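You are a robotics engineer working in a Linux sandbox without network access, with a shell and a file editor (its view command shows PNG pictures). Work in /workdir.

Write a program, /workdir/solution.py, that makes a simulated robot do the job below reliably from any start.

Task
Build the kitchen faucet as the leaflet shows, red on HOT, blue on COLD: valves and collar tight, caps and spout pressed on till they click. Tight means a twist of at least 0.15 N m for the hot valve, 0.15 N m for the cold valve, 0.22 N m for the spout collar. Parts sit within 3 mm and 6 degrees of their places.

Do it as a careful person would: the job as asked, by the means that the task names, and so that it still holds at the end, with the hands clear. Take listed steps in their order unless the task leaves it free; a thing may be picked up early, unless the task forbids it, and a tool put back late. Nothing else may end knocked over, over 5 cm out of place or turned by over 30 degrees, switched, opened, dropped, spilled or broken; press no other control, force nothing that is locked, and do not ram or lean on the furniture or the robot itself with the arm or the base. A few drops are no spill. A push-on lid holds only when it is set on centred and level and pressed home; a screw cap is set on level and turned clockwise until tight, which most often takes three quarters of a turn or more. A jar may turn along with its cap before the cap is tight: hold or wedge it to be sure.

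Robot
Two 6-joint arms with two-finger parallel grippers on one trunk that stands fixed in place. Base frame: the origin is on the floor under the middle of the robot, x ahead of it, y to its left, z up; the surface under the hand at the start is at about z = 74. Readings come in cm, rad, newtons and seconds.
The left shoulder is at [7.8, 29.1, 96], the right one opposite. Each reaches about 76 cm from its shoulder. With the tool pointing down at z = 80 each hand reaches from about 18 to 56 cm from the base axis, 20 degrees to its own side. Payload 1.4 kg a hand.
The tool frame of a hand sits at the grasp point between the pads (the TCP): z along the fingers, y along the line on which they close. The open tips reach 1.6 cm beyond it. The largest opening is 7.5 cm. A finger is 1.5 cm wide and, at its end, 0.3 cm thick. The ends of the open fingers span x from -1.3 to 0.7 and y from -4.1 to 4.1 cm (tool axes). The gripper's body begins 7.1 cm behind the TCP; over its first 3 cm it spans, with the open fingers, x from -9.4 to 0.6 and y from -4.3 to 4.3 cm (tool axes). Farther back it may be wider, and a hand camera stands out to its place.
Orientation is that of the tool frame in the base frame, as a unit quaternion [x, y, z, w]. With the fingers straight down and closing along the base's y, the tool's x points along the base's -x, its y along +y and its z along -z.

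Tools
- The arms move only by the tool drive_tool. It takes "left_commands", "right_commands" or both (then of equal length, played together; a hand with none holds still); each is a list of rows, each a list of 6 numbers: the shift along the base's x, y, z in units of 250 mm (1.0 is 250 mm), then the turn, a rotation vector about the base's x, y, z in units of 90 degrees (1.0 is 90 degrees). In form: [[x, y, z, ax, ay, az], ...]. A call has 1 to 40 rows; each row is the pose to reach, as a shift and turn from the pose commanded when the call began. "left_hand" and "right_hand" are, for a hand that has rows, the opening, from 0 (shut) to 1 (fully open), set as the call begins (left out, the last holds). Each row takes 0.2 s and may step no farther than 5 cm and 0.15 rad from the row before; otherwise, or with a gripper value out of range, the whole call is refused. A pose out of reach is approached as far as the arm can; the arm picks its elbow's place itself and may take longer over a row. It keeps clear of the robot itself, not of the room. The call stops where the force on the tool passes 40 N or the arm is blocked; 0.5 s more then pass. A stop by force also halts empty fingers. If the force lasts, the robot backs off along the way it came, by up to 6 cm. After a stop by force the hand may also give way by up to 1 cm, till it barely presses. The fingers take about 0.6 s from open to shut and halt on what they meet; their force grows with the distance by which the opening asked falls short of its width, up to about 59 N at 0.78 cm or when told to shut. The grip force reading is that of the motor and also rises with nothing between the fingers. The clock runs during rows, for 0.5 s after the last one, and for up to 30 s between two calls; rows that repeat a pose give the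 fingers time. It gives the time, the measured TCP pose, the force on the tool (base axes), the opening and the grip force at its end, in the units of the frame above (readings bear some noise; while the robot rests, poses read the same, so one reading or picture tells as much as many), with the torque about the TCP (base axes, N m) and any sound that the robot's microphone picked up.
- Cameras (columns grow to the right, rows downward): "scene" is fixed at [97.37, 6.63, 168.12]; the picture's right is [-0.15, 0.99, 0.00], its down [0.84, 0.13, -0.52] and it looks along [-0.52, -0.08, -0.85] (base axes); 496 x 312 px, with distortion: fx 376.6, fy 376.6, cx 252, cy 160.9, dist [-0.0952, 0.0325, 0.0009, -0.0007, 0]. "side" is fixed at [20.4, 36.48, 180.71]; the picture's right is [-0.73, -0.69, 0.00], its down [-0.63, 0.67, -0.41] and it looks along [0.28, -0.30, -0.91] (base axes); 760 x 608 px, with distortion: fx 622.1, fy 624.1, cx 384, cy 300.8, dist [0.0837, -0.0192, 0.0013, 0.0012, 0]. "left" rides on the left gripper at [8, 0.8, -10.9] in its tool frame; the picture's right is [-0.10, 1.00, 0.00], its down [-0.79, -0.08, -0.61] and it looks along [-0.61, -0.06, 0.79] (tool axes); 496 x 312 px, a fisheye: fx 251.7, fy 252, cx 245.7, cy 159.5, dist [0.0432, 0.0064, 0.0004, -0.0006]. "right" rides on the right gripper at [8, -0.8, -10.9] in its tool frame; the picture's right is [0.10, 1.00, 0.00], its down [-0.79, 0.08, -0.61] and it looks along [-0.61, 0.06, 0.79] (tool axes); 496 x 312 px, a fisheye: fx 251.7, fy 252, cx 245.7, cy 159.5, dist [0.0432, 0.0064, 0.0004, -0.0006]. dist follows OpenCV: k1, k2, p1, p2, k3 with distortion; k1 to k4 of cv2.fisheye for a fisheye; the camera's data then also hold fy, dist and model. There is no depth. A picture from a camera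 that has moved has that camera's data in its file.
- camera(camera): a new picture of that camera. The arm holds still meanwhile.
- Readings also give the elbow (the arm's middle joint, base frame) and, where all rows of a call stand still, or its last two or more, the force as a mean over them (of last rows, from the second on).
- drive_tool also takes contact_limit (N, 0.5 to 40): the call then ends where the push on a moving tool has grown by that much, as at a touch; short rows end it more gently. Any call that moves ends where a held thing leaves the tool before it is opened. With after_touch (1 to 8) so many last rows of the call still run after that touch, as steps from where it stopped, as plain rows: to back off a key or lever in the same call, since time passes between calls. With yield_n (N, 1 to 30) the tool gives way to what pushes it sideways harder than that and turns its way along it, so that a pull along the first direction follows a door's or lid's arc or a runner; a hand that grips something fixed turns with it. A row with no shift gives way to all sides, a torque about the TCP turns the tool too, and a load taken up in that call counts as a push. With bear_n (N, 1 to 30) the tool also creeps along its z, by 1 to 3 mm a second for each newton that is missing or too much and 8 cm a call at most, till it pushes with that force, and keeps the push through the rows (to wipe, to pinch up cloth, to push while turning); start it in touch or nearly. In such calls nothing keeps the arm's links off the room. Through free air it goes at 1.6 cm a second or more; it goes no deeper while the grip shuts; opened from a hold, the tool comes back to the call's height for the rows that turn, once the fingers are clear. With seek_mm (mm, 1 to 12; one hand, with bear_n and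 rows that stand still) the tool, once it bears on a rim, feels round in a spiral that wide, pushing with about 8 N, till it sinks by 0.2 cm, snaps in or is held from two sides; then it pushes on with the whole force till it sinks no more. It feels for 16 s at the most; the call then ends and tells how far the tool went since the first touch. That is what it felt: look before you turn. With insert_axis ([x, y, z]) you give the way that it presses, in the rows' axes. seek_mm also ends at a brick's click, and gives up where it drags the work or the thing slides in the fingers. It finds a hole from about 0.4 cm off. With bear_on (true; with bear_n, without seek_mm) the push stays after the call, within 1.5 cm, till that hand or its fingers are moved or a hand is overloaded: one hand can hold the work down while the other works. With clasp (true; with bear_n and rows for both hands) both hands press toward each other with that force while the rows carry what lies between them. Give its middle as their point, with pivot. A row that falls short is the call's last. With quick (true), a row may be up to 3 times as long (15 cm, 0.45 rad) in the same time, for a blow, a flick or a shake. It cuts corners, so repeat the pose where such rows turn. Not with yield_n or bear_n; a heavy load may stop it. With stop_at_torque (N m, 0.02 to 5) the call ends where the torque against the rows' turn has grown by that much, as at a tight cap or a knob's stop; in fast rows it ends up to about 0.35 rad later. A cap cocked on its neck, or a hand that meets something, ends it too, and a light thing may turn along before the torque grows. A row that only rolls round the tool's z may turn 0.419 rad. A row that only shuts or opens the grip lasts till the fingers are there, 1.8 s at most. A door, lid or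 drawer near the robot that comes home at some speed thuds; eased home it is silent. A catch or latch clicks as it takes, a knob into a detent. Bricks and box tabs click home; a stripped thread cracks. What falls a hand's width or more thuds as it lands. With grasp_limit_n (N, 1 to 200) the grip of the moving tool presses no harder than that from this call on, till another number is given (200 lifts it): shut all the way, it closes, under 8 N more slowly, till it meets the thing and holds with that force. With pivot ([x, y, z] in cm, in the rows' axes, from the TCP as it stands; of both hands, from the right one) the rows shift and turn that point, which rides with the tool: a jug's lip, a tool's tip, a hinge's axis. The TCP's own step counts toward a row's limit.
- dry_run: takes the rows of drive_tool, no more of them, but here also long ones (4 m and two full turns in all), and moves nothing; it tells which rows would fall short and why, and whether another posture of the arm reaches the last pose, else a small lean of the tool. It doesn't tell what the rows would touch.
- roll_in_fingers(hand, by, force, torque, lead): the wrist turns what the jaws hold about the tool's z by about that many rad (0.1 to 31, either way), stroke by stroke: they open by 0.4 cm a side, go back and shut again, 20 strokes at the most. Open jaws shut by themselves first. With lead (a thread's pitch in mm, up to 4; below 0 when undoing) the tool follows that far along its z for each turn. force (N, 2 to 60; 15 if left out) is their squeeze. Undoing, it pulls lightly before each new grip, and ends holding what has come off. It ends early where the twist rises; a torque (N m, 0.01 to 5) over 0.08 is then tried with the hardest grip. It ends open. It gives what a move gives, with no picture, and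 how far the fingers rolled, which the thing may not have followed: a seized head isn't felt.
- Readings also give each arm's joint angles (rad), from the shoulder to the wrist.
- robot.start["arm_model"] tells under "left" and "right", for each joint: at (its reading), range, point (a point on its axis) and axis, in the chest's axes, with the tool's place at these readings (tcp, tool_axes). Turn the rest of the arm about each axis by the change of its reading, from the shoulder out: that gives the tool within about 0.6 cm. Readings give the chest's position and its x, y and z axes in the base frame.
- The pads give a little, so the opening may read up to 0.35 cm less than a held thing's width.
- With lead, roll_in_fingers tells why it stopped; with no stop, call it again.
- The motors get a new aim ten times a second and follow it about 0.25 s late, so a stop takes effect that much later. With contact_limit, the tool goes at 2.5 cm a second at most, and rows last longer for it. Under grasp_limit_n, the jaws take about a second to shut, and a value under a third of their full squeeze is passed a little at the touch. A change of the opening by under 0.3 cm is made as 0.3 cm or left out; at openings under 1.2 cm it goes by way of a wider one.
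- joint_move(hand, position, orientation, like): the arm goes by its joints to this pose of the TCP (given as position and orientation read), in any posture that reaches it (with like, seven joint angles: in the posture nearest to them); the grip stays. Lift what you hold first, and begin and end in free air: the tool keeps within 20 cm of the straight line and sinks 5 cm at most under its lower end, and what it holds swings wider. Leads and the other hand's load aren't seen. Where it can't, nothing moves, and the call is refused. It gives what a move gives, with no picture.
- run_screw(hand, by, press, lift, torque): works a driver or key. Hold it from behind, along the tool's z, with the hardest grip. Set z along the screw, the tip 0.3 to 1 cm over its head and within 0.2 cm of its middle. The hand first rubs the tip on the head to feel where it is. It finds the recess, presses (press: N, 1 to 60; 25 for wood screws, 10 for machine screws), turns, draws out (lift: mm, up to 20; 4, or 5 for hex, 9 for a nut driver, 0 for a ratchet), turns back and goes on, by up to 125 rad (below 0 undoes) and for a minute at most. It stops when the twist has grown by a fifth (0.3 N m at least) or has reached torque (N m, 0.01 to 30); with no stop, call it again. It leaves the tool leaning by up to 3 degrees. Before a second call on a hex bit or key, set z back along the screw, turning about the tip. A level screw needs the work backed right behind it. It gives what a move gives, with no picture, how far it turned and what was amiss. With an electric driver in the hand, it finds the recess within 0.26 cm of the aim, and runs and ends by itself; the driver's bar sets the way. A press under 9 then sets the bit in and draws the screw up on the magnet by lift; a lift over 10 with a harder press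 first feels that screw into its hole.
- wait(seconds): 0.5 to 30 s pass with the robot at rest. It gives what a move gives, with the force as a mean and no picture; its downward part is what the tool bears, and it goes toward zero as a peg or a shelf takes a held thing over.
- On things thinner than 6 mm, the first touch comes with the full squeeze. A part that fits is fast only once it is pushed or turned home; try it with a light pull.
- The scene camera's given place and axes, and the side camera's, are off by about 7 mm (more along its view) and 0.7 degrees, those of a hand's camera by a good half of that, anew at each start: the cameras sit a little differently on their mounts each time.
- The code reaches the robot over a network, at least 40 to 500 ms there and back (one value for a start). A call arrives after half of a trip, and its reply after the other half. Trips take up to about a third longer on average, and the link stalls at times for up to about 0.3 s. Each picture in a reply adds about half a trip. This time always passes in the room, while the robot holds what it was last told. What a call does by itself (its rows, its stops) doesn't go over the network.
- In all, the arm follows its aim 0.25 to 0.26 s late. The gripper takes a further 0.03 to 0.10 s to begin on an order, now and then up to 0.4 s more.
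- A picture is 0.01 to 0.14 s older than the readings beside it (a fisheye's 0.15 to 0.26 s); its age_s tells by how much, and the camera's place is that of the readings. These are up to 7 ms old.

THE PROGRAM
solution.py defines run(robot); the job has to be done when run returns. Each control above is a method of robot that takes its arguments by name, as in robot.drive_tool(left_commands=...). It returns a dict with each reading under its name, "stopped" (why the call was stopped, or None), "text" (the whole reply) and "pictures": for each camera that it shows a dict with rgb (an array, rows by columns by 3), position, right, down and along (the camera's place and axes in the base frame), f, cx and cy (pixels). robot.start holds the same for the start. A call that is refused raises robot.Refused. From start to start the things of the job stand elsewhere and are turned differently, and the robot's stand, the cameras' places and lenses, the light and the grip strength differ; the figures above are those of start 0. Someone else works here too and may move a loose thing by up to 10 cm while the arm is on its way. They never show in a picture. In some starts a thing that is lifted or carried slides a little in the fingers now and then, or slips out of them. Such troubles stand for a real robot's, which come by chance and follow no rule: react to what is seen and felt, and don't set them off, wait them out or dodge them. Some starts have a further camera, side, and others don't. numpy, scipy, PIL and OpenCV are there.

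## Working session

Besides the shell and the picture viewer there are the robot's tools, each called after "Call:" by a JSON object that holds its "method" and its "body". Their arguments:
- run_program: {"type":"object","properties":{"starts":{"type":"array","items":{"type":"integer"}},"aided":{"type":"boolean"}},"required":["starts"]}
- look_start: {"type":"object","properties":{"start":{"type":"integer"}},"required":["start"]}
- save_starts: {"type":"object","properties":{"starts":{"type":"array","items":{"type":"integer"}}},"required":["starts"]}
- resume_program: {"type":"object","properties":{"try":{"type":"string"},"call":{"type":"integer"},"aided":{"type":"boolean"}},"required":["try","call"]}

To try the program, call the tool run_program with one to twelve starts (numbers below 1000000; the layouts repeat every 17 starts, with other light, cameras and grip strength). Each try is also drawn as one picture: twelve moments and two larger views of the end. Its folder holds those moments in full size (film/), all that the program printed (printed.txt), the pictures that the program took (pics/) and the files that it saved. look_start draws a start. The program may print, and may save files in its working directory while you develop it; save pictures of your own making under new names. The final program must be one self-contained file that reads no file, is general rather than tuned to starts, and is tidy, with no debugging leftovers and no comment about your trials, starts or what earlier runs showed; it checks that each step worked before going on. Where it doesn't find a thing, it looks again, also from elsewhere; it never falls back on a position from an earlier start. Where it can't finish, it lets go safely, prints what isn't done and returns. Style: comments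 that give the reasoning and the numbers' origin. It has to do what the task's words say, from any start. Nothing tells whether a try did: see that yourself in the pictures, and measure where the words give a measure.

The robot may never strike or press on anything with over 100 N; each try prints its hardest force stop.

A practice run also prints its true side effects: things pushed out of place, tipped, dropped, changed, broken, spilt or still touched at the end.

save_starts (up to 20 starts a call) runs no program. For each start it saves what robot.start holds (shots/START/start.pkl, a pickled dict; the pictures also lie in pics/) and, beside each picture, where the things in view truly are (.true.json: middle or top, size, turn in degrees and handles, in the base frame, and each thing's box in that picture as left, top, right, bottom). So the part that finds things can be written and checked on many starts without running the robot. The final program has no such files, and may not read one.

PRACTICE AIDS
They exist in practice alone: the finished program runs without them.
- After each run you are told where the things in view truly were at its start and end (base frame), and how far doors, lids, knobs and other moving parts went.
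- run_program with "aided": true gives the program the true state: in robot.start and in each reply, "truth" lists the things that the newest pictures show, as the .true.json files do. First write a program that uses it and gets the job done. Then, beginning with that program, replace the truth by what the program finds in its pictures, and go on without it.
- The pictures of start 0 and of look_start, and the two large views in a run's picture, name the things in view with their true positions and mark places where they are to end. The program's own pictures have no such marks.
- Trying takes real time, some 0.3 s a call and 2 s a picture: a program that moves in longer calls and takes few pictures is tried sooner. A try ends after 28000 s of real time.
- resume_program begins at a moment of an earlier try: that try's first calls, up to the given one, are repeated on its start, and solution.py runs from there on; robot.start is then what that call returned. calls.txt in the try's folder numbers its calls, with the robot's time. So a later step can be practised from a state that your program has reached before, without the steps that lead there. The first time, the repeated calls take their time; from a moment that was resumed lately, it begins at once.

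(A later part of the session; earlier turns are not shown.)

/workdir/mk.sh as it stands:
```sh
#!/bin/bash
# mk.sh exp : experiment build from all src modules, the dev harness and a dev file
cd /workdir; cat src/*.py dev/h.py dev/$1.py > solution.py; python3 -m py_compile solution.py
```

```bash
cd /workdir && cat src/70_crew.py src/75_hands.py && cat dev/p4.py
```

```text
# ------------------------------------------------------------------ moving and looking

def parked(arm):
    """A pose high at the arm's own side, out of the other arm's way."""
    return shift(25.0, 33.0 * arm.side, 103.0) @ pointing(0, 0.15)


class Crew:
    """Both arms in the room: it moves them clear of everything known, and looks with their cameras."""

    def __init__(self, robot):
        self.rig = Rig(robot)
        self.arms = [Arm(self.rig, name) for name in SIDES]
        self.scene = None
        self.unseen = []         # room to stay out of until it has been looked at
        self.daring = 0.0        # how much tighter than usual a way may be, once wider ones have failed

    def other(self, arm):
        return self.arms[arm is self.arms[0]]

    def things(self):
        """Everything that stands on the table or beside it."""
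        if self.scene is None:
            return self.unseen + TRUNK
        return self.unseen + TRUNK + self.scene.fixtures() + solids_of(self.scene.loose + self.scene.built)

    def solids(self, arm, other_parked=False):
        other = self.other(arm)
        table = block(np.eye(4), 200, 200, 0, TABLE)
        held = [] if other.held is None else solids_of([other.holding()])
        return self.things() + [table] + held + arm_solids(other, parked(other) if other_parked else other.pose)

    def insist(self, arrived):
        if not arrived:
            raise Setback(self.rig.readings["stopped"] or "a pose was out of reach")

    def go(self, arm, goal, **how):
        load = None
        if arm.held is not None:
            points = carry(arm.held.pose, HANDLING[arm.held.shape].points[::3])
            load = np.c_[points, np.full(len(points), 0.3)]
        poses, lack = route(arm, arm.pose, goal, self.solids(arm), load)
        if lack > 2.0 + self.daring:
            raise Setback("no clear way was found")
        if not arm.drive(poses, step=3.6 if load is None and lack < 1.0 else 1.8, turn=0.14, rest=1, **how):
            reason = self.rig.readings["stopped"]
            arm.nudge(2.0 * UP, step=1.0)      # off whatever it has met
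            raise Setback(reason or "a pose was out of reach")
        # In free air the hand rests near its aim, unless the robot has changed that after a stop.
        if distance(place_of(arm.aim), place_of(arm.read_pose())) > 0.55 and np.linalg.norm(arm.reading("force")) < 8:
            arm.aim = arm.read_pose()
            self.insist(arm.drive(goal))

    def park(self, arm):
        if distance(place_of(arm.pose), place_of(parked(arm))) > 5:
            try:
                self.go(arm, parked(arm))
            except Setback:      # the other arm may have to make way first
                self.go(self.other(arm), parked(self.other(arm)))
                self.go(arm, parked(arm))

    def look(self, arm):
        self.rig.call("wait", seconds=0.5)      # a picture is a quarter of a second old, and the arm lags as much
        return Picture(arm, self.rig.call("camera", camera=arm.name)["pictures"][arm.name])

    def viewpoint_for(self, arm, points, slant, away, azimuth=0.0, unlike=(), hiding=(), solids=()):
        """The best tool pose to see these points from, and what speaks against it.

        slant, away and azimuth (counted from the arm's own direction to them) are wishes;
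        the view should differ from those of the pictures in unlike."""
        target = np.mean(points, axis=0)
        turns, slants, aways = (v.ravel() for v in np.meshgrid(
            np.arange(-2.0, 2.01, 0.2), np.arange(0, 1.35, 0.11), away * np.array([0.85, 1, 1.25, 1.55])))
        tools = viewpoint(arm, target, heading(target - arm_base(arm.side)) + turns, slants, aways[:, None])
        eyes = place_of(tools @ arm.mount)
        costs = (slants - slant) ** 2 + 0.25 * (turns - azimuth) ** 2 + 4 * np.log(aways / away) ** 2
        for picture in unlike:
            costs += 2 * np.exp(-((unit(eyes - target) - unit(place_of(picture.pose) - target)) ** 2).sum(1) / 0.6 ** 2)
        costs += strain(arm, tools, arm.opening, self.solids(arm) + list(solids), 3.0)
        hiding = list(hiding) + ([] if self.scene is None else self.scene.hiding())
        best = np.argsort(costs)[:150]
        costs[best] += [5 * hidden(eye, points, hiding).mean() for eye in eyes[best]]
        k = best[np.argmin(costs[best])]
        return tools[k], costs[k]

    def look_at(self, arm, points, slant, away, **wishes):
        """A picture of these points, or None if the arm finds no place to take it from."""
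        tool, cost = self.viewpoint_for(arm, np.reshape(points, (-1, 3)), slant, away, **wishes)
        if cost > 12:
            return None
        self.go(arm, tool, **({} if arm.held else {"opening": FULL_OPENING}))
        return self.look(arm)

    def try_looks(self, arm, views):
        """Pictures for a list of look_at's arguments, leaving out those that can't be had."""
        self.park(self.other(arm))
        pictures = []
        for points, slant, away, wishes in views:
            try:
                pictures.append(self.look_at(arm, points, slant, away, **wishes))
            except Setback:
                continue
        return [picture for picture in pictures if picture is not None]

    # -------------------------------------------------------------- the first survey

    def survey(self):
        """Find the faucet, calibrate the arms on it, and find the fixtures and the parts."""
        # Until they are found, the spout (18 cm tall) and the wall at the left may be anywhere.
        self.unseen = [block(shift(60.0), 42, 60, 0, 91), block(shift(y=66.0), 100, 20, 0, 200), block(shift(88.0), 20, 60, 0, 102)]
        pictures = []
        for away, slant in ((33, 0.0), (38, 0.4), (33, 0.8)):
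            for arm in self.arms:
                places = [(24, 32), (42, 34), (60, 34), (62, 6), (44, 6), (25, 4)]
                mine = self.try_looks(arm, [((x, y * arm.side, TABLE), slant, away, {}) for x, y in places])
                find_fingertips(arm, mine)
                pictures += mine
            spotted = spot_faucet(pictures)
            fits = [fit for fit in (Thing(FAUCET, pose).fit(picture, 0.7, 0.05) for picture, pose in spotted) if fit.support > 0.45]
            if len({fit.picture.arm for fit in fits}) == len(self.arms):
                break
        else:
            raise Setback("the faucet wasn't found")
        self.scene = Scene(spotted[0][1])
        self.scene.faucet.fits = fits
        calibrate(self.scene.faucet)
        self.refine(pictures, (0.5,))

        # Views from all round make each joint's error show. The small parts are under 7 cm tall.
        self.unseen = [block(self.scene.faucet.pose, 40, 50, 0, 81)] + (
            self.unseen[:1] if self.scene.spout_board is None else [block(self.scene.spout_board, 11, 9, 0, 93)])
        views = [(0, -1.2, 0.5, 27), (6, -0.6, 0.2, 24), (-6, 0, 0.8, 26), (8, 0, 0.3, 20),
                 (6, 0.6, 0.7, 22), (0, 1.2, 0.3, 26), (3, 0.9, 0.1, 22), (0, -0.3, 0.5, 21)]
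        for arm in self.arms[::-1]:
            pictures += self.try_looks(arm, [(carry(self.scene.faucet.pose, (0, y * arm.side, 79)), slant, away,
                                              {"azimuth": azimuth * arm.side}) for y, azimuth, slant, away in views])
        self.refine(pictures, (0.4, 0.25, 0.15))
        self.scene.find_hot_side(pictures)
        self.scene.find_parts(pictures, self.scene.table_span())
        self.unseen = []
        if self.scene.missing():
            self.search(pictures)

    def refine(self, pictures, leeways):
        """Calibrate on the faucet anew, with each of these leeways (cm) for its fits, and find the fixtures."""
        faucet = self.scene.faucet
        for leeway in leeways:
            for picture in pictures:
                picture.reckon()
            fits = [faucet.fit(picture, leeway, leeway / 18) for picture in pictures]
            faucet.fits = [fit for fit in fits if fit.support > 0.45 and fit.count > 80]
            calibrate(faucet)
        for picture in pictures:
            picture.reckon()
        self.scene.find_fixtures(pictures)

    # -------------------------------------------------------------- looking for parts

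    def scan(self, places, pictures, away):
        """Add pictures until each of the places shows well in about two, or is found to be hidden."""
        def worth(picture):
            eye = place_of(picture.pose)
            seen = sample(picture.free, picture.project(places)) * self.scene.trust(eye, places)
            return seen * np.minimum((away / np.linalg.norm(places - eye, axis=1)) ** 3, 1)

        need = 1.5 - sum(worth(picture) for picture in pictures) + np.zeros(len(places))
        near = np.exp(-((places[:, None] - places) ** 2).sum(-1) / 10 ** 2)
        for arm in sorted(self.arms, key=lambda arm: arm.pose[2, 3]):
            mine = places[:, 1] * arm.side >= 0
            while (need[mine] > 0.3).any():
                k = np.argmax(near @ np.maximum(need, 0) * (need > 0.3) * mine)
                earlier = [picture for picture in pictures if worth(picture)[k] > 0.3]
                for picture in self.try_looks(arm, [(places[k], 0.3, 0.85 * away, {"unlike": earlier})]):
                    pictures.append(picture)
                    need -= worth(picture)
                need -= 0.8 * near[k] ** 3

    def search(self, pictures, near=None, reach=14.0, away=30.0):
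        """Look over the table, or only within reach of a place, for the parts that are missing."""
        scene = self.scene
        places = carry(scene.faucet.pose, [(x, y, TABLE) for x in np.arange(-25, 24, 4.0) for y in np.arange(-46, 47, 4.0)])
        places[:, 2] = scene.ground(places) + 0.8
        wanted = ~over(placed(scene.leaflet, [UNDER_LEAFLET]), places)
        span = scene.table_span()
        if near is not None:
            wanted &= np.linalg.norm(places[:, :2] - near[:2], axis=1) < reach
            span = near[:2] - reach - 4, near[:2] + reach + 4
        # A missing part may stand anywhere on the table, a lost one also where it was or 10 cm from there.
        self.unseen = [block(scene.faucet.pose, 40, 50, 0, 81)] + [
            drum(shift(*part.middle[:2]), part.shape.size + 10, 0, carry(part.pose, part.shape.body)[:, 2].max())
            for part in scene.lost]
        if SPOUT in scene.missing() and scene.spout_board is not None:
            self.unseen.append(block(scene.spout_board, 11, 9, 0, 93))
        try:
            self.scan(places[wanted], pictures, away)
        finally:
            self.unseen = []
        if SPOUT in scene.missing():
            scene.find_spout_board(*scene.free_table(pictures))
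        scene.find_parts(pictures, span, 0.55 if near is None else 0.72)      # a poor find nearby mustn't end the search

    def inspect(self, part, arm):
        """The loose part as close pictures of this arm show it, and those pictures."""
        kind, pictures, scene = part.shape, [], self.scene
        points = carry(part.pose, HANDLING[kind].points[::len(HANDLING[kind].points) // 8])
        scene.loose.remove(part)
        others = list(scene.loose)
        scene.loose.append(part)
        for azimuth in (-0.5, 0.5, 0.0):
            wishes = {"azimuth": azimuth * arm.side, "unlike": pictures}
            pictures += self.try_looks(arm, [(points, 1.0 if kind is SPOUT else 0.45, 17 + 1.3 * kind.size, wishes)])
            if len(pictures) > 1:
                span = part.middle[:2] - kind.size - 4, part.middle[:2] + kind.size + 4
                found = [scene.examined(guess, pictures) for guess in [Thing(kind, part.pose)] + scene.guesses(pictures, [kind], span, 2)]
                seen = max(found, key=lambda seen: seen.rating * (not any(overlap(seen, other) for other in others + scene.built)))
                if seen.rating > 0.65:
                    scene.loose[-1] = seen
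                    return seen, pictures
        scene.lost.append(scene.loose.pop())
        if not np.all(scene.ground(points) == TABLE):      # the faucet's chrome can feign a part
            scene.phantoms.append(part)
        raise Setback(f"the {kind.name} isn't where it was")


# ------------------------------------------------------------------ taking and putting

class Hands(Crew):
    """Takes parts, sets them down and feels for what they meet."""

    def __init__(self, robot):
        super().__init__(robot)
        self.shunned = []        # tool poses at which a part couldn't be taken

    def approach(self, arm, goal):
        """Move gently to the goal; tells whether the hand got there without meeting anything."""
        for _ in range(5):       # friction can feign a touch, so go on while there is headway
            before = place_of(arm.pose)
            if arm.drive(goal, step=1.0, contact_limit=8) or distance(before, place_of(arm.pose)) < 0.15:
                break
        if distance(place_of(arm.pose), place_of(goal)) < 0.8 and arm.settle(goal, 0.1):
            return True
        self.relax(arm)
        return False

    def sink(self, arm, depth, push, steer=lambda: np.zeros(3), done=lambda: False):
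        """Lower the hand in steps of 2 mm by depth, or till it stalls and pushes with that force.
        Tells whether it got that deep freely. steer() gives the sideways error to take out on the way."""
        heights, free = [arm.pose[2, 3]], []
        for _ in range(int(depth / 0.2 + push) + 8):
            left = depth - (heights[0] - heights[-1])
            stalled = len(heights) > 2 and heights[-3] - heights[-1] < 0.2
            force = arm.reading("force")[2] - min(np.median(free or [8.0]), 8.0)
            if left < 0.05 or done() or force > (push if stalled else push + 12):
                return left < 0.05 and force < push / 2
            self.insist(arm.nudge(0.6 * steer() - np.clip(left, 0.12, 0.2) * UP, rest=1))
            heights.append(arm.pose[2, 3])
            # While the hand keeps up with its steps, the force that is read is only the joints' friction.
            if len(free) < 2 or heights[-2] - heights[-1] > 0.12 and len(free) < 4:
                free.append(arm.reading("force")[2])
        return False

    def press(self, arm, push):
        """Push down till something clicks, with about that force at most. The soft arm would
        swerve and tilt under the load and jam the part, so that is taken out at each step."""
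        start, clicks = arm.pose, self.rig.clicks
        for _ in range(45):
            way, about = place_of(start) - place_of(arm.pose), rotvec_between(arm.pose, start)
            if self.rig.clicks > clicks or arm.reading("force")[2] > push or way[2] > 1.2:
                break
            self.insist(arm.nudge(0.7 * beyond(way * [1, 1, 0], 0.08) - 0.15 * UP, 0.7 * beyond(about, 0.007), rest=1))

    def relax(self, arm):
        """Take the push off: the soft joints would spring as the fingers open."""
        self.insist(arm.drive(arm.pose))

    def take(self, move, part, pictures):
        """Pick the loose part up. The pictures are close ones of the same arm."""
        arm, grip, kind = move.arm, move.grip, part.shape
        back = HANDLING[kind].clear_way(inverse(part.pose) @ move.pick)
        self.shunned.append(move.pick)      # unless it turns out well
        self.go(arm, backed(move.pick, back), opening=grip.opening)

        # A last look shows whether it is still there, and from where it counts most.
        last = self.look(arm)
        seen = self.scene.rested(part.located(pictures[-2:] + [last], spread_of(0.25, (0.02, 0.02, 0.06)), self.scene.hiding()))
        if any(fit.picture is last and fit.count > 25 and fit.support < 0.4 * kind.usual for fit in seen.fits):
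            raise Setback(f"the {kind.name} doesn't show where it should")
        tool = seen.pose @ inverse(part.pose) @ move.pick
        flat = np.ptp(carry(seen.pose, kind.body)[:, 2]) < 0.9
        if not self.approach(arm, raised(tool, 0.4 * flat)):
            self.withdraw(arm, back)
            raise Setback(f"the fingers met something on their way to the {kind.name}")
        if flat:     # a flat thing is only caught with the fingertips right on the ground
            self.sink(arm, 1.2, 2.5, steer=lambda: (place_of(tool) - place_of(arm.pose)) * [1, 1, 0])
            self.relax(arm)
        arm.hold_still(6, opening=0.0)
        if not grip.holds(arm.width):
            self.let_go(arm, grip.opening, back)
            raise Setback(f"the fingers didn't catch the {kind.name}")
        self.shunned.pop()
        self.scene.loose.remove(part)
        pose = inverse(arm.pose) @ seen.pose
        if kind.period:      # of its like turns, the one that has the grip's place at the pads
            pose = min(pose @ spin(Z, np.arange(0, 6.2, kind.period)), key=lambda pose: distance(carry(pose, place_of(grip.place)), PAD))
        elif abs(pose[1, 2]) < 0.7:      # a round part is taken to lie with its y along the hand's
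            pose = pose @ spin(Z, heading(pose[1]) - math.pi / 2)
        arm.held, arm.grip = Thing(kind, centred(pose, grip)), grip
        self.insist(arm.nudge((3.0 + 1.0 * (kind is SPOUT)) * UP, step=1.0))

    def withdraw(self, arm, way):
        """Draw the fingers back along their length, and a little upward."""
        self.insist(arm.drive(raised(backed(arm.pose, way), 0.6), step=1.5))

    def let_go(self, arm, opening, way):
        self.relax(arm)
        arm.hold_still(2, opening=opening)
        arm.held = None
        if arm.width < opening - 0.6:      # they have run into something, and would wedge against it
            arm.hold_still(1, opening=max(arm.width - 0.3, 0.0))
        self.withdraw(arm, way)

    def set_down(self, arm, put, rest=None):
        """Leave the held part on the table, with the tool at about this pose, to be taken anew.

        Unless it is known in which rest it will end, it is looked for afterwards."""
        kind, opening = arm.held.shape, min(arm.width + 2.0, FULL_OPENING)
        lowest = carry(put @ arm.held.pose, kind.body)[:, 2].min() - 0.05
        above = raised(put, TABLE + 0.9 - lowest)
        self.go(arm, raised(above, 2.5))
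        self.approach(arm, above)
        self.sink(arm, 2.0, 3.0)
        part, way = arm.holding(), HANDLING[kind].clear_way(inverse(arm.held.pose))
        if rest is not None:
            part.pose = turned_like(shift(*(part.middle - carry(rest, kind.middle))[:2]) @ rest, part.pose, 0.0)
        self.relax(arm)
        (self.scene.lost if rest is None else self.scene.loose).append(part)
        self.let_go(arm, opening, way)

    def lay_aside(self, arm):
        """Set the held part down on a free spot; it is tipped only as far as the hand needs to reach the table."""
        spots, puts, costs = free_spots(self.scene, self.things()), [], []
        for tip in (0.0, -0.35, 0.35, -0.7, 0.7):
            tool = arm.pose @ spin(Y, tip)
            part = Thing(arm.held.shape, tool @ arm.held.pose)
            lowest = min(carry(part.pose, part.shape.body)[:, 2].min(), lowest_tip(arm.side, arm.width + 2.0, tool) - 0.2)
            for spot, yaw in itertools.product(spots, np.radians(np.arange(-180, 180, 20))):
                puts.append(shift(*spot) @ spin(Z, yaw) @ shift(*-part.middle[:2], -lowest) @ tool)
                costs.append(6 * abs(tip))
        puts = np.array(puts)
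        self.park(self.other(arm))
        costs += strain(arm, np.array([puts, raised(puts, 3.5), backed(puts, 5.0)]), FULL_OPENING, self.solids(arm)).sum(0)
        costs += 0.03 * np.linalg.norm(place_of(puts) - place_of(arm.pose), axis=1) + 0.2 * angle_between(puts, arm.pose)
        self.set_down(arm, puts[costs.argmin()])


def centred(pose, grip):
    """A part's pose in the tool frame once the shutting fingers have centred it and, if it lay askew, squared it."""
    pad = carry(pose, place_of(grip.place))
    axis = pose[:3, 2] if abs(pose[1, 2]) < 0.7 else pose[:3, 2] * np.sign(pose[1, 2])
    square = unit(axis * ([1, 0, 1] if abs(pose[1, 2]) < 0.7 else [0, 1, 0]))
    return frame(pad * [1, 0, 1], np.cross(axis, square)) @ shift(*-pad) @ pose
from dv import *
# whole plan for every layout with true places: cost of each step's moves in order
for i in eval(sys.argv[1]):
    S,A=true_scene(i); j=Job.__new__(Job); j.arms=list(A.values()); j.rig=j.arms[0].rig; j.scene=S; j.unseen=[]; j.shunned=[]; line=f'{i}: '
    class Stop(Exception): pass
    def fetch(step,for_later=False):
        global line
        part=j.candidates(step)[0]; m=j.next_move(part,step,for_later); line+=f'[fwd {step.name} {m.cost:.1f}] '; part.pose=m.rest; raise Stop
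    j.fetch=fetch
    for step in STEPS:
        try: j.bring_forward(step)
        except Stop: pass
    for step in STEPS:
        part=j.candidates(step)[0]; cs=[]
        for k in range(4):
            m=j.next_move(part,step); cs.append(round(float(m.cost),1))
            if m.rest is None: break
            part.pose=m.rest
        S.loose.remove(part); S.built.append(Thing(step.kind,j.goal(step,step.seated)))
        if max(cs)>4 or len(cs)>2: line+=f'{step.name} {cs} | '
    print(line,flush=True)
```

```bash
cd /workdir && cat src/20_arm.py src/30_plan.py
```

```text
# ------------------------------------------------------------------ moving an arm

FULL_OPENING = 7.5
EMPTY = 0.12      # fingers that shut closer than this hold nothing
# Set-up errors of an arm, as one vector: joint zero offsets (degrees), sag of the joints
# under the arm's weight (degrees at full lever), shift (cm) and turn (degrees) of its camera.
OFFSETS, SAG, CAMERA_SHIFT, CAMERA_TURN = slice(0, 6), slice(6, 10), slice(10, 13), slice(13, 16)
ERROR_SPREAD = np.r_[[1.5] * 6, [0.4] * 4, 0.25, 0.25, 0.45, [0.4] * 3]


def joint_errors(q, errors):
    """True minus read joint angles."""
    upper = q[..., 1]
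    fore = upper + q[..., 2] - math.pi / 2
    hand = fore + q[..., 3] - math.pi / 2
    # Horizontal levers (cm) of the three links, weighted by the mass that each joint bears.
    r1, r2, r3 = UPPER_ARM * np.sin(upper), 24.5 * np.cos(fore) + 6 * np.sin(fore), -12 * np.sin(hand)
    load = np.stack([(r1 + 0.7 * r2 + 0.3 * r3) / 30, (r2 + 0.5 * r3) / 25, r3 / 12,
                     np.cos(q[..., 4]) * np.cos(hand)], -1)
    degrees = errors[OFFSETS] + np.zeros_like(q)
    degrees[..., 1:5] += errors[SAG] * load
    return np.radians(degrees)


class Setback(Exception):
    """Something didn't go as planned, and the step has to be taken up anew."""


class Rig:
    """Makes the robot's calls and keeps its latest readings."""

    def __init__(self, robot):
        self.robot, self.readings, self.clicks = robot, robot.start, 0
        self.berth = 0.0         # extra room (cm) between the arms, once the robot has found them too close

    def call(self, name, **arguments):
        try:
            reply = getattr(self.robot, name)(**arguments)
        except self.robot.Refused as refusal:
            raise Setback(f"a call was refused: {refusal}") from refusal
        if "clock" in reply:
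            self.readings = reply
        self.clicks += any("heard" in line and ("snap" in line or "click" in line) for line in reply["text"].splitlines())
        self.berth = min(self.berth + 1.0 * ("meet the other arm" in reply["text"]), 3.0)
        return reply


class Arm:
    """One arm. Its methods take and give true poses; the readings' errors are dealt with here."""

    def __init__(self, rig, name):
        self.rig, self.name, self.side = rig, name, SIDES[name]
        self.errors, self.fingertips = np.zeros(len(ERROR_SPREAD)), None
        self.aim = self.read_pose()          # the pose last commanded, as the robot reckons it
        self.opening = self.width
        self.held = self.grip = None         # the part in the hand, with its pose in the tool frame, and how it is held
        self.slipped = False                 # whether that part has been felt to leave it
        camera = rig.robot.start["pictures"][name]
        axes = np.array([camera["right"], camera["down"], camera["along"]], float).T
        self.given_mount = inverse(self.aim) @ frame(camera["position"], Rotation.from_matrix(axes).as_rotvec())

    def reading(self, what):
        return self.rig.readings[f"{self.name}_{what}"]

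    def read_pose(self):
        return frame(self.reading("position"), Rotation.from_quat(self.reading("orientation")).as_rotvec())

    def to_true(self, T):
        q = solve_joints(self.side, T)[0]
        return forward(self.side, q + joint_errors(q, self.errors))

    def to_read(self, T):
        q = solve_joints(self.side, T)[0]
        return forward(self.side, q - joint_errors(q, self.errors))

    @property
    def pose(self):
        return self.to_true(self.read_pose())

    @property
    def mount(self):
        """The camera's pose in the tool frame."""
        return self.given_mount @ frame(self.errors[CAMERA_SHIFT], np.radians(self.errors[CAMERA_TURN]))

    @property
    def width(self):
        return self.reading("gripper_width")

    def holding(self):
        """The held part, where it is in the room."""
        return Thing(self.held.shape, self.pose @ self.held.pose)

    def room(self, T):
        """How far (rad) poses are from the arm's limits; 10 cm of stretch count as one rad."""
        q, stretch = solve_joints(self.side, T)
        q = q - joint_errors(q, self.errors)
        inside = np.minimum(q - JOINT_RANGE[:, 0], JOINT_RANGE[:, 1] - q).min(-1)
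        return np.minimum(inside, stretch / 10)

    def rows(self, poses):
        steps = (place_of(poses) - place_of(self.aim)) / 25
        return np.c_[steps, rotvec_between(self.aim, poses) / (math.pi / 2)].tolist()

    def send(self, poses, opening=None, **how):
        """One drive_tool call through these read poses. Tells whether it got to the last."""
        how[f"{self.name}_commands"] = self.rows(poses)
        if opening is not None:
            self.opening = min(opening, FULL_OPENING)
            how[f"{self.name}_hand"] = self.opening / FULL_OPENING
        reply = self.rig.call("drive_tool", **how)
        if self.held is not None and "left the tool" in (reply["stopped"] or ""):
            self.slipped = True
        # After a stop or a pose out of reach, the robot goes on from where it is.
        self.aim = self.read_pose() if reply["stopped"] or "out of reach" in reply["text"] else poses[-1]
        return not reply["stopped"] and distance(place_of(self.aim), place_of(poses[-1])) < 1.0

    def drive(self, goals, step=3.0, turn=0.12, rest=0, **how):
        """Go through the true poses in straight lines, by step cm and turn rad a row at most."""
        poses, last = [], self.aim
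        for goal in self.to_read(np.reshape(goals, (-1, 4, 4))):
            way, about = place_of(goal) - place_of(last), rotvec_between(last, goal)
            count = max(1, math.ceil(max(np.linalg.norm(way) / step, np.linalg.norm(about) / turn)))
            poses += [moved(last, way * k / count, about * k / count) for k in range(1, count + 1)]
            last = goal
        poses = np.array(poses + [last] * rest)
        while len(poses):
            # A row's turn is counted from the call's start, so keep that under half a turn.
            too_far = np.linalg.norm(rotvec_between(self.aim, poses[:40]), axis=1) > 2.8
            count = int(np.argmax(too_far)) if too_far.any() else 40
            if not self.send(poses[:count], **how):
                return False
            poses = poses[count:]
        return True

    def hold_still(self, rows, **how):
        return self.send(np.tile(self.aim, (rows, 1, 1)), **how)

    def nudge(self, way, about=(0.0, 0.0, 0.0), **how):
        """Move from the commanded pose, so that the joints' lag is kept as it is."""
        return self.drive(moved(self.to_true(self.aim), way, about), **how)

    def settle(self, goal, within=0.06):
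        """Take out the millimetres by which the sticking joints rest off their aim, sideways
        above all. Tells whether the hand is then at the goal, or something holds it off."""
        for _ in range(6):
            way, about = place_of(goal) - place_of(self.pose), rotvec_between(self.pose, goal)
            if np.linalg.norm(way * [1, 1, 0.4]) < within or distance(place_of(self.aim), place_of(self.read_pose())) > 0.9:
                break
            self.nudge(0.6 * way, 0.6 * about * (np.linalg.norm(about) > 0.015))
        return distance(place_of(self.pose), place_of(goal)) < 0.3


# ------------------------------------------------------------------ keeping clear

class Solid:
    """A box, or a cylinder round its z, given by the pose of its middle and its half sizes."""

    def __init__(self, pose, half, is_round=False):
        self.pose, self.half, self.is_round = pose, np.array(half, float), is_round

    def beyond(self, points):
        """How far the points lie outside along each of its axes."""
        x, y, z = np.abs(self.pose[:3, :3].T @ points.reshape(-1, 3).T - (place_of(self.pose) @ self.pose[:3, :3])[:, None])
        x, y = (np.sqrt(x * x + y * y), 0 * y) if self.is_round else (x, y)
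        return [(way - half).reshape(points.shape[:-1]) for way, half in zip((x, y, z), self.half)]

    def gap(self, points):
        x, y, z = self.beyond(points)
        return np.sqrt(sum(np.maximum(way, 0) ** 2 for way in (x, y, z))) + np.minimum(np.maximum(np.maximum(x, y), z), 0)

    def contains(self, points):
        x, y, z = self.beyond(points)
        return (x < -0.05) & (y < -0.05) & (z < -0.05)

    def edges(self, eye, spacing):
        return np.zeros((0, 12))


def block(pose, half_x, half_y, low, high):
    return Solid(pose @ shift(z=(low + high) / 2), (half_x, half_y, (high - low) / 2))


def drum(pose, radius, low, high):
    return Solid(pose @ shift(z=(low + high) / 2), (radius, radius, (high - low) / 2), True)


def placed(pose, solids):
    """Copies of the solids, carried by pose; none if there is no pose."""
    return [] if pose is None else [Solid(pose @ solid.pose, solid.half, solid.is_round) for solid in solids]


# The shelf that the arms stand on, their shoulders and the mast between them, as the cameras
# show them, with the centimetre or two that the robot keeps away from them.
PLATFORM = block(shift(3.5), 13.6, 45.5, 78.7, 87.6)
TRUNK = [PLATFORM, drum(shift(-5.5), 6.0, 86.0, 200.0)] + [drum(shift(6.0, 30.0 * side), 6.0, 86.0, 104.0) for side in (-1, 1)]

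# A finger is a triangular plate, as the hand's own camera shows it. Rows: tool z, x of its far
# edge, and how far its inner and its outer face lie beyond the pad (cm).
FINGER = np.array([[1.57, -0.41, 0.0, 0.27], [0.6, -1.26, 0.0, 0.45], [-0.45, -2.23, 0.04, 0.65],
                   [-1.2, -2.93, 0.09, 0.79], [-2.7, -4.33, 0.2, 1.44], [-4.5, -7.5, 0.3, 2.22],
                   [-5.3, -10.0, 0.3, 2.42], [-6.2, -10.0, 0.3, 2.43]])
FINGER_NEAR_EDGE = 0.67
TIP = FINGER[0, 0]
TIPS = np.array([(FINGER[0, 1] + FINGER_NEAR_EDGE) / 2, 0.0, TIP])      # the middle between the fingers' ends


def hand_shape(side, opening):
    """The gripper as groups of balls (x, y, z, radius) in its tool frame: tips, fingers, body, camera."""
    rows = []
    for z, far, _, thick in FINGER:
        across = np.linspace(far, FINGER_NEAR_EDGE, 2 + int(-far / 1.6))
        rows.append([(x, sign * (opening / 2 + thick), z, 0) for x in across for sign in (-1, 1)]
                    + [(x, sign * opening / 2, z, 0) for x in across[[0, -1]] for sign in (-1, 1)])
    body = [(x, y, -8.3, 1.3) for x in np.linspace(-8.4, -0.6, 5) for y in (-3.1, -1, 1, 3.1)]
    motor = [(-4.4, 0, z, 3.0) for z in (-11, -14, -17, -20)]
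    camera = [(x, 0.4 * side, -12, 0.6) for x in (0, 2, 4, 6)] + [(8.7, 0.8 * side, -11.8, 1.7)]
    return [np.array(group, float) for group in (rows[0], rows[1], sum(rows[2:5], []), sum(rows[5:], body), motor, camera)]


def lowest_tip(side, opening, tool):
    """The height of the fingertips' lowest corner."""
    return carry(tool, hand_shape(side, opening)[0][:, :3])[:, 2].min()


WRIST_BALLS = np.array([[3.0, 0, 0, 3.4], [6.0, 0, 0, 3.4], [4.0, 0, 4.0, 3.4], [0, 0, 7.4, 4.5]])
FOREARM_BALLS = np.array([[0.0, 0, 0, 4.5]] + [[x, 0, 6.0, 3.5] for x in (6, 10, 14, 18, 22)])


def arm_solids(arm, tool):
    """An arm at this tool pose as an obstacle, with the 2 cm that the robot keeps between its arms."""
    side, q = arm.side, solve_joints(arm.side, tool)[0]
    links = [block(tool @ shift(-3.0), 6.0, 6.5, -7.0, 3.0), block(tool @ shift(0.5), 12.0, 6.3, -15.0, -5.0),
             drum(tool @ shift(-4.4), 5.0, -25.0, -7.0), block(wrist_link(side, q) @ shift(2.5), 9.0, 5.5, -5.5, 13.0),
             block(forearm_link(side, q) @ shift(11.0), 17.0, 5.5, -2.0, 11.5), block(upper_link(side, q), 6.5, 6.5, 0.0, UPPER_ARM)]
    return [Solid(link.pose, link.half + arm.rig.berth, link.is_round) for link in links]


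def gaps(arm, poses, opening, solids, load=None):
    """Least distance, up to 3 cm, of the arm and its load (balls in the tool frame) to each solid, at each pose.

    The fingers' ends are meant to come close to things, so their distances count severalfold."""
    q = solve_joints(arm.side, poses)[0]
    groups = [(poses, balls, scale) for balls, scale in zip(hand_shape(arm.side, opening), (3.5, 2, 1, 1, 1, 1))]
    groups += [(wrist_link(arm.side, q), WRIST_BALLS, 1), (forearm_link(arm.side, q), FOREARM_BALLS, 1)]
    groups += [] if load is None else [(poses, load, 1)]
    result = np.full((len(poses), len(solids)), 3.0)
    for frames, balls, scale in groups:
        middle = balls[:, :3].mean(0)
        size = (np.linalg.norm(balls[:, :3] - middle, axis=1) + balls[:, 3]).max()
        middles = carry(frames, [middle])[:, 0]
        for k, solid in enumerate(solids):
            near = solid.gap(middles) < size + 3 / scale
            if near.any():
                gap = (solid.gap(carry(frames[near], balls[:, :3])) - balls[:, 3]).min(1)
                result[near, k] = np.minimum(result[near, k], gap * scale)
    return result


def strain(arm, poses, opening, solids, margin=1.2):
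    """What speaks against each pose: 0 if all is margin away, some units if tight, infinite if out of reach."""
    room = arm.room(poses)
    cost = np.full(room.shape, np.inf)
    able = room > 0.04
    gap = gaps(arm, poses[able], opening, solids)
    cost[able] = ((np.maximum(margin - gap, 0) ** 2).sum(1) + 20 * np.maximum(0.3 - gap, 0).sum(1)
                  + 10 * np.maximum(0.3 - room[able], 0) ** 2)
    return cost


def detours(arm, start, goal, laden):
    """Lists of poses that a way from start to goal may pass, the plainest first."""
    def lifted(T, height, reach=99):
        out = place_of(T)[:2] - arm_base(arm.side)[:2]
        return shift(*-unit(out) * max(0.0, np.linalg.norm(out) - reach), max(0.0, height - T[2, 3])) @ T

    if laden:       # a load stays low till it is near its goal, so that it can't fall far
        back = (place_of(start) - place_of(goal)) * [1, 1, 0]
        near = shift(*unit(back) * min(np.linalg.norm(back), 11.0)) @ goal
        for height in np.arange(start[2, 3], goal[2, 3] - 2.0, 2.0):
            yield [lifted(start, height), raised(near, height - near[2, 3]), near]
    # Up, across and down; where that isn't enough, the arm is drawn in and the hand drawn back as well.
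    for back, reach, height in itertools.product((0.0, 6.0), (99, 40, 28), (0, 81, 85, 89, 93, 98, 104, 112)):
        first, last = backed(start, back), backed(goal, back)
        yield [first, lifted(first, height, reach), lifted(last, height, reach), last]


def route(arm, start, goal, solids, load=None):
    """Poses from start to goal along the first detour that is clear, or else the clearest one,
    and how much room is lacking on it (cm). Between its corners the joints turn evenly."""
    limits = (JOINT_RANGE + [0.06, -0.06]).T
    best = None
    for detour in detours(arm, start, goal, load is not None):
        corners = solve_joints(arm.side, np.array([start] + detour + [goal]))[0]
        corners[1:-1] = [np.clip(q, *limits + joint_errors(q, arm.errors)) for q in corners[1:-1]]
        legs = [np.linspace(a, b, 2 + int(np.abs(b - a).max() / 0.04))[1:] for a, b in zip(corners, corners[1:])]
        poses = forward(arm.side, np.concatenate(legs))
        gap = gaps(arm, np.r_[poses, [start, goal]], arm.opening, solids, load)
        # The ends may be tight; the need for room grows with the distance from them.
        needs = [np.minimum(tight, 0.5) + 0.3 * (np.linalg.norm(place_of(poses) - place_of(T), axis=1)
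                                                 + 10 * angle_between(T, poses))[:, None] for T, tight in zip((start, goal), gap[-2:])]
        lack = (np.minimum(np.minimum(*needs), 2.2) - gap[:-2]).max()
        lack += 5 * max(0.0, (np.minimum(gap[-2:].min(0), 0.4) - gap[:-2]).max() - 0.2)      # a touch is worse still
        if best is None or lack < best[1] - 0.1:
            best = poses, lack
        if lack < 0.1:
            break
    return thinned(start, best[0]), best[1]


def thinned(start, poses):
    """Leave out poses while the steps stay under 3.4 cm and 0.135 rad, which one row can do."""
    kept, last = [], start
    for pose, following in zip(poses, poses[1:]):
        if distance(place_of(last), place_of(following)) > 3.4 or angle_between(last, following) > 0.135:
            kept.append(pose)
            last = pose
    return np.array(kept + [poses[-1]])
```

```bash
cd /workdir && ./mk.sh g3
```

```text
(no output)
```

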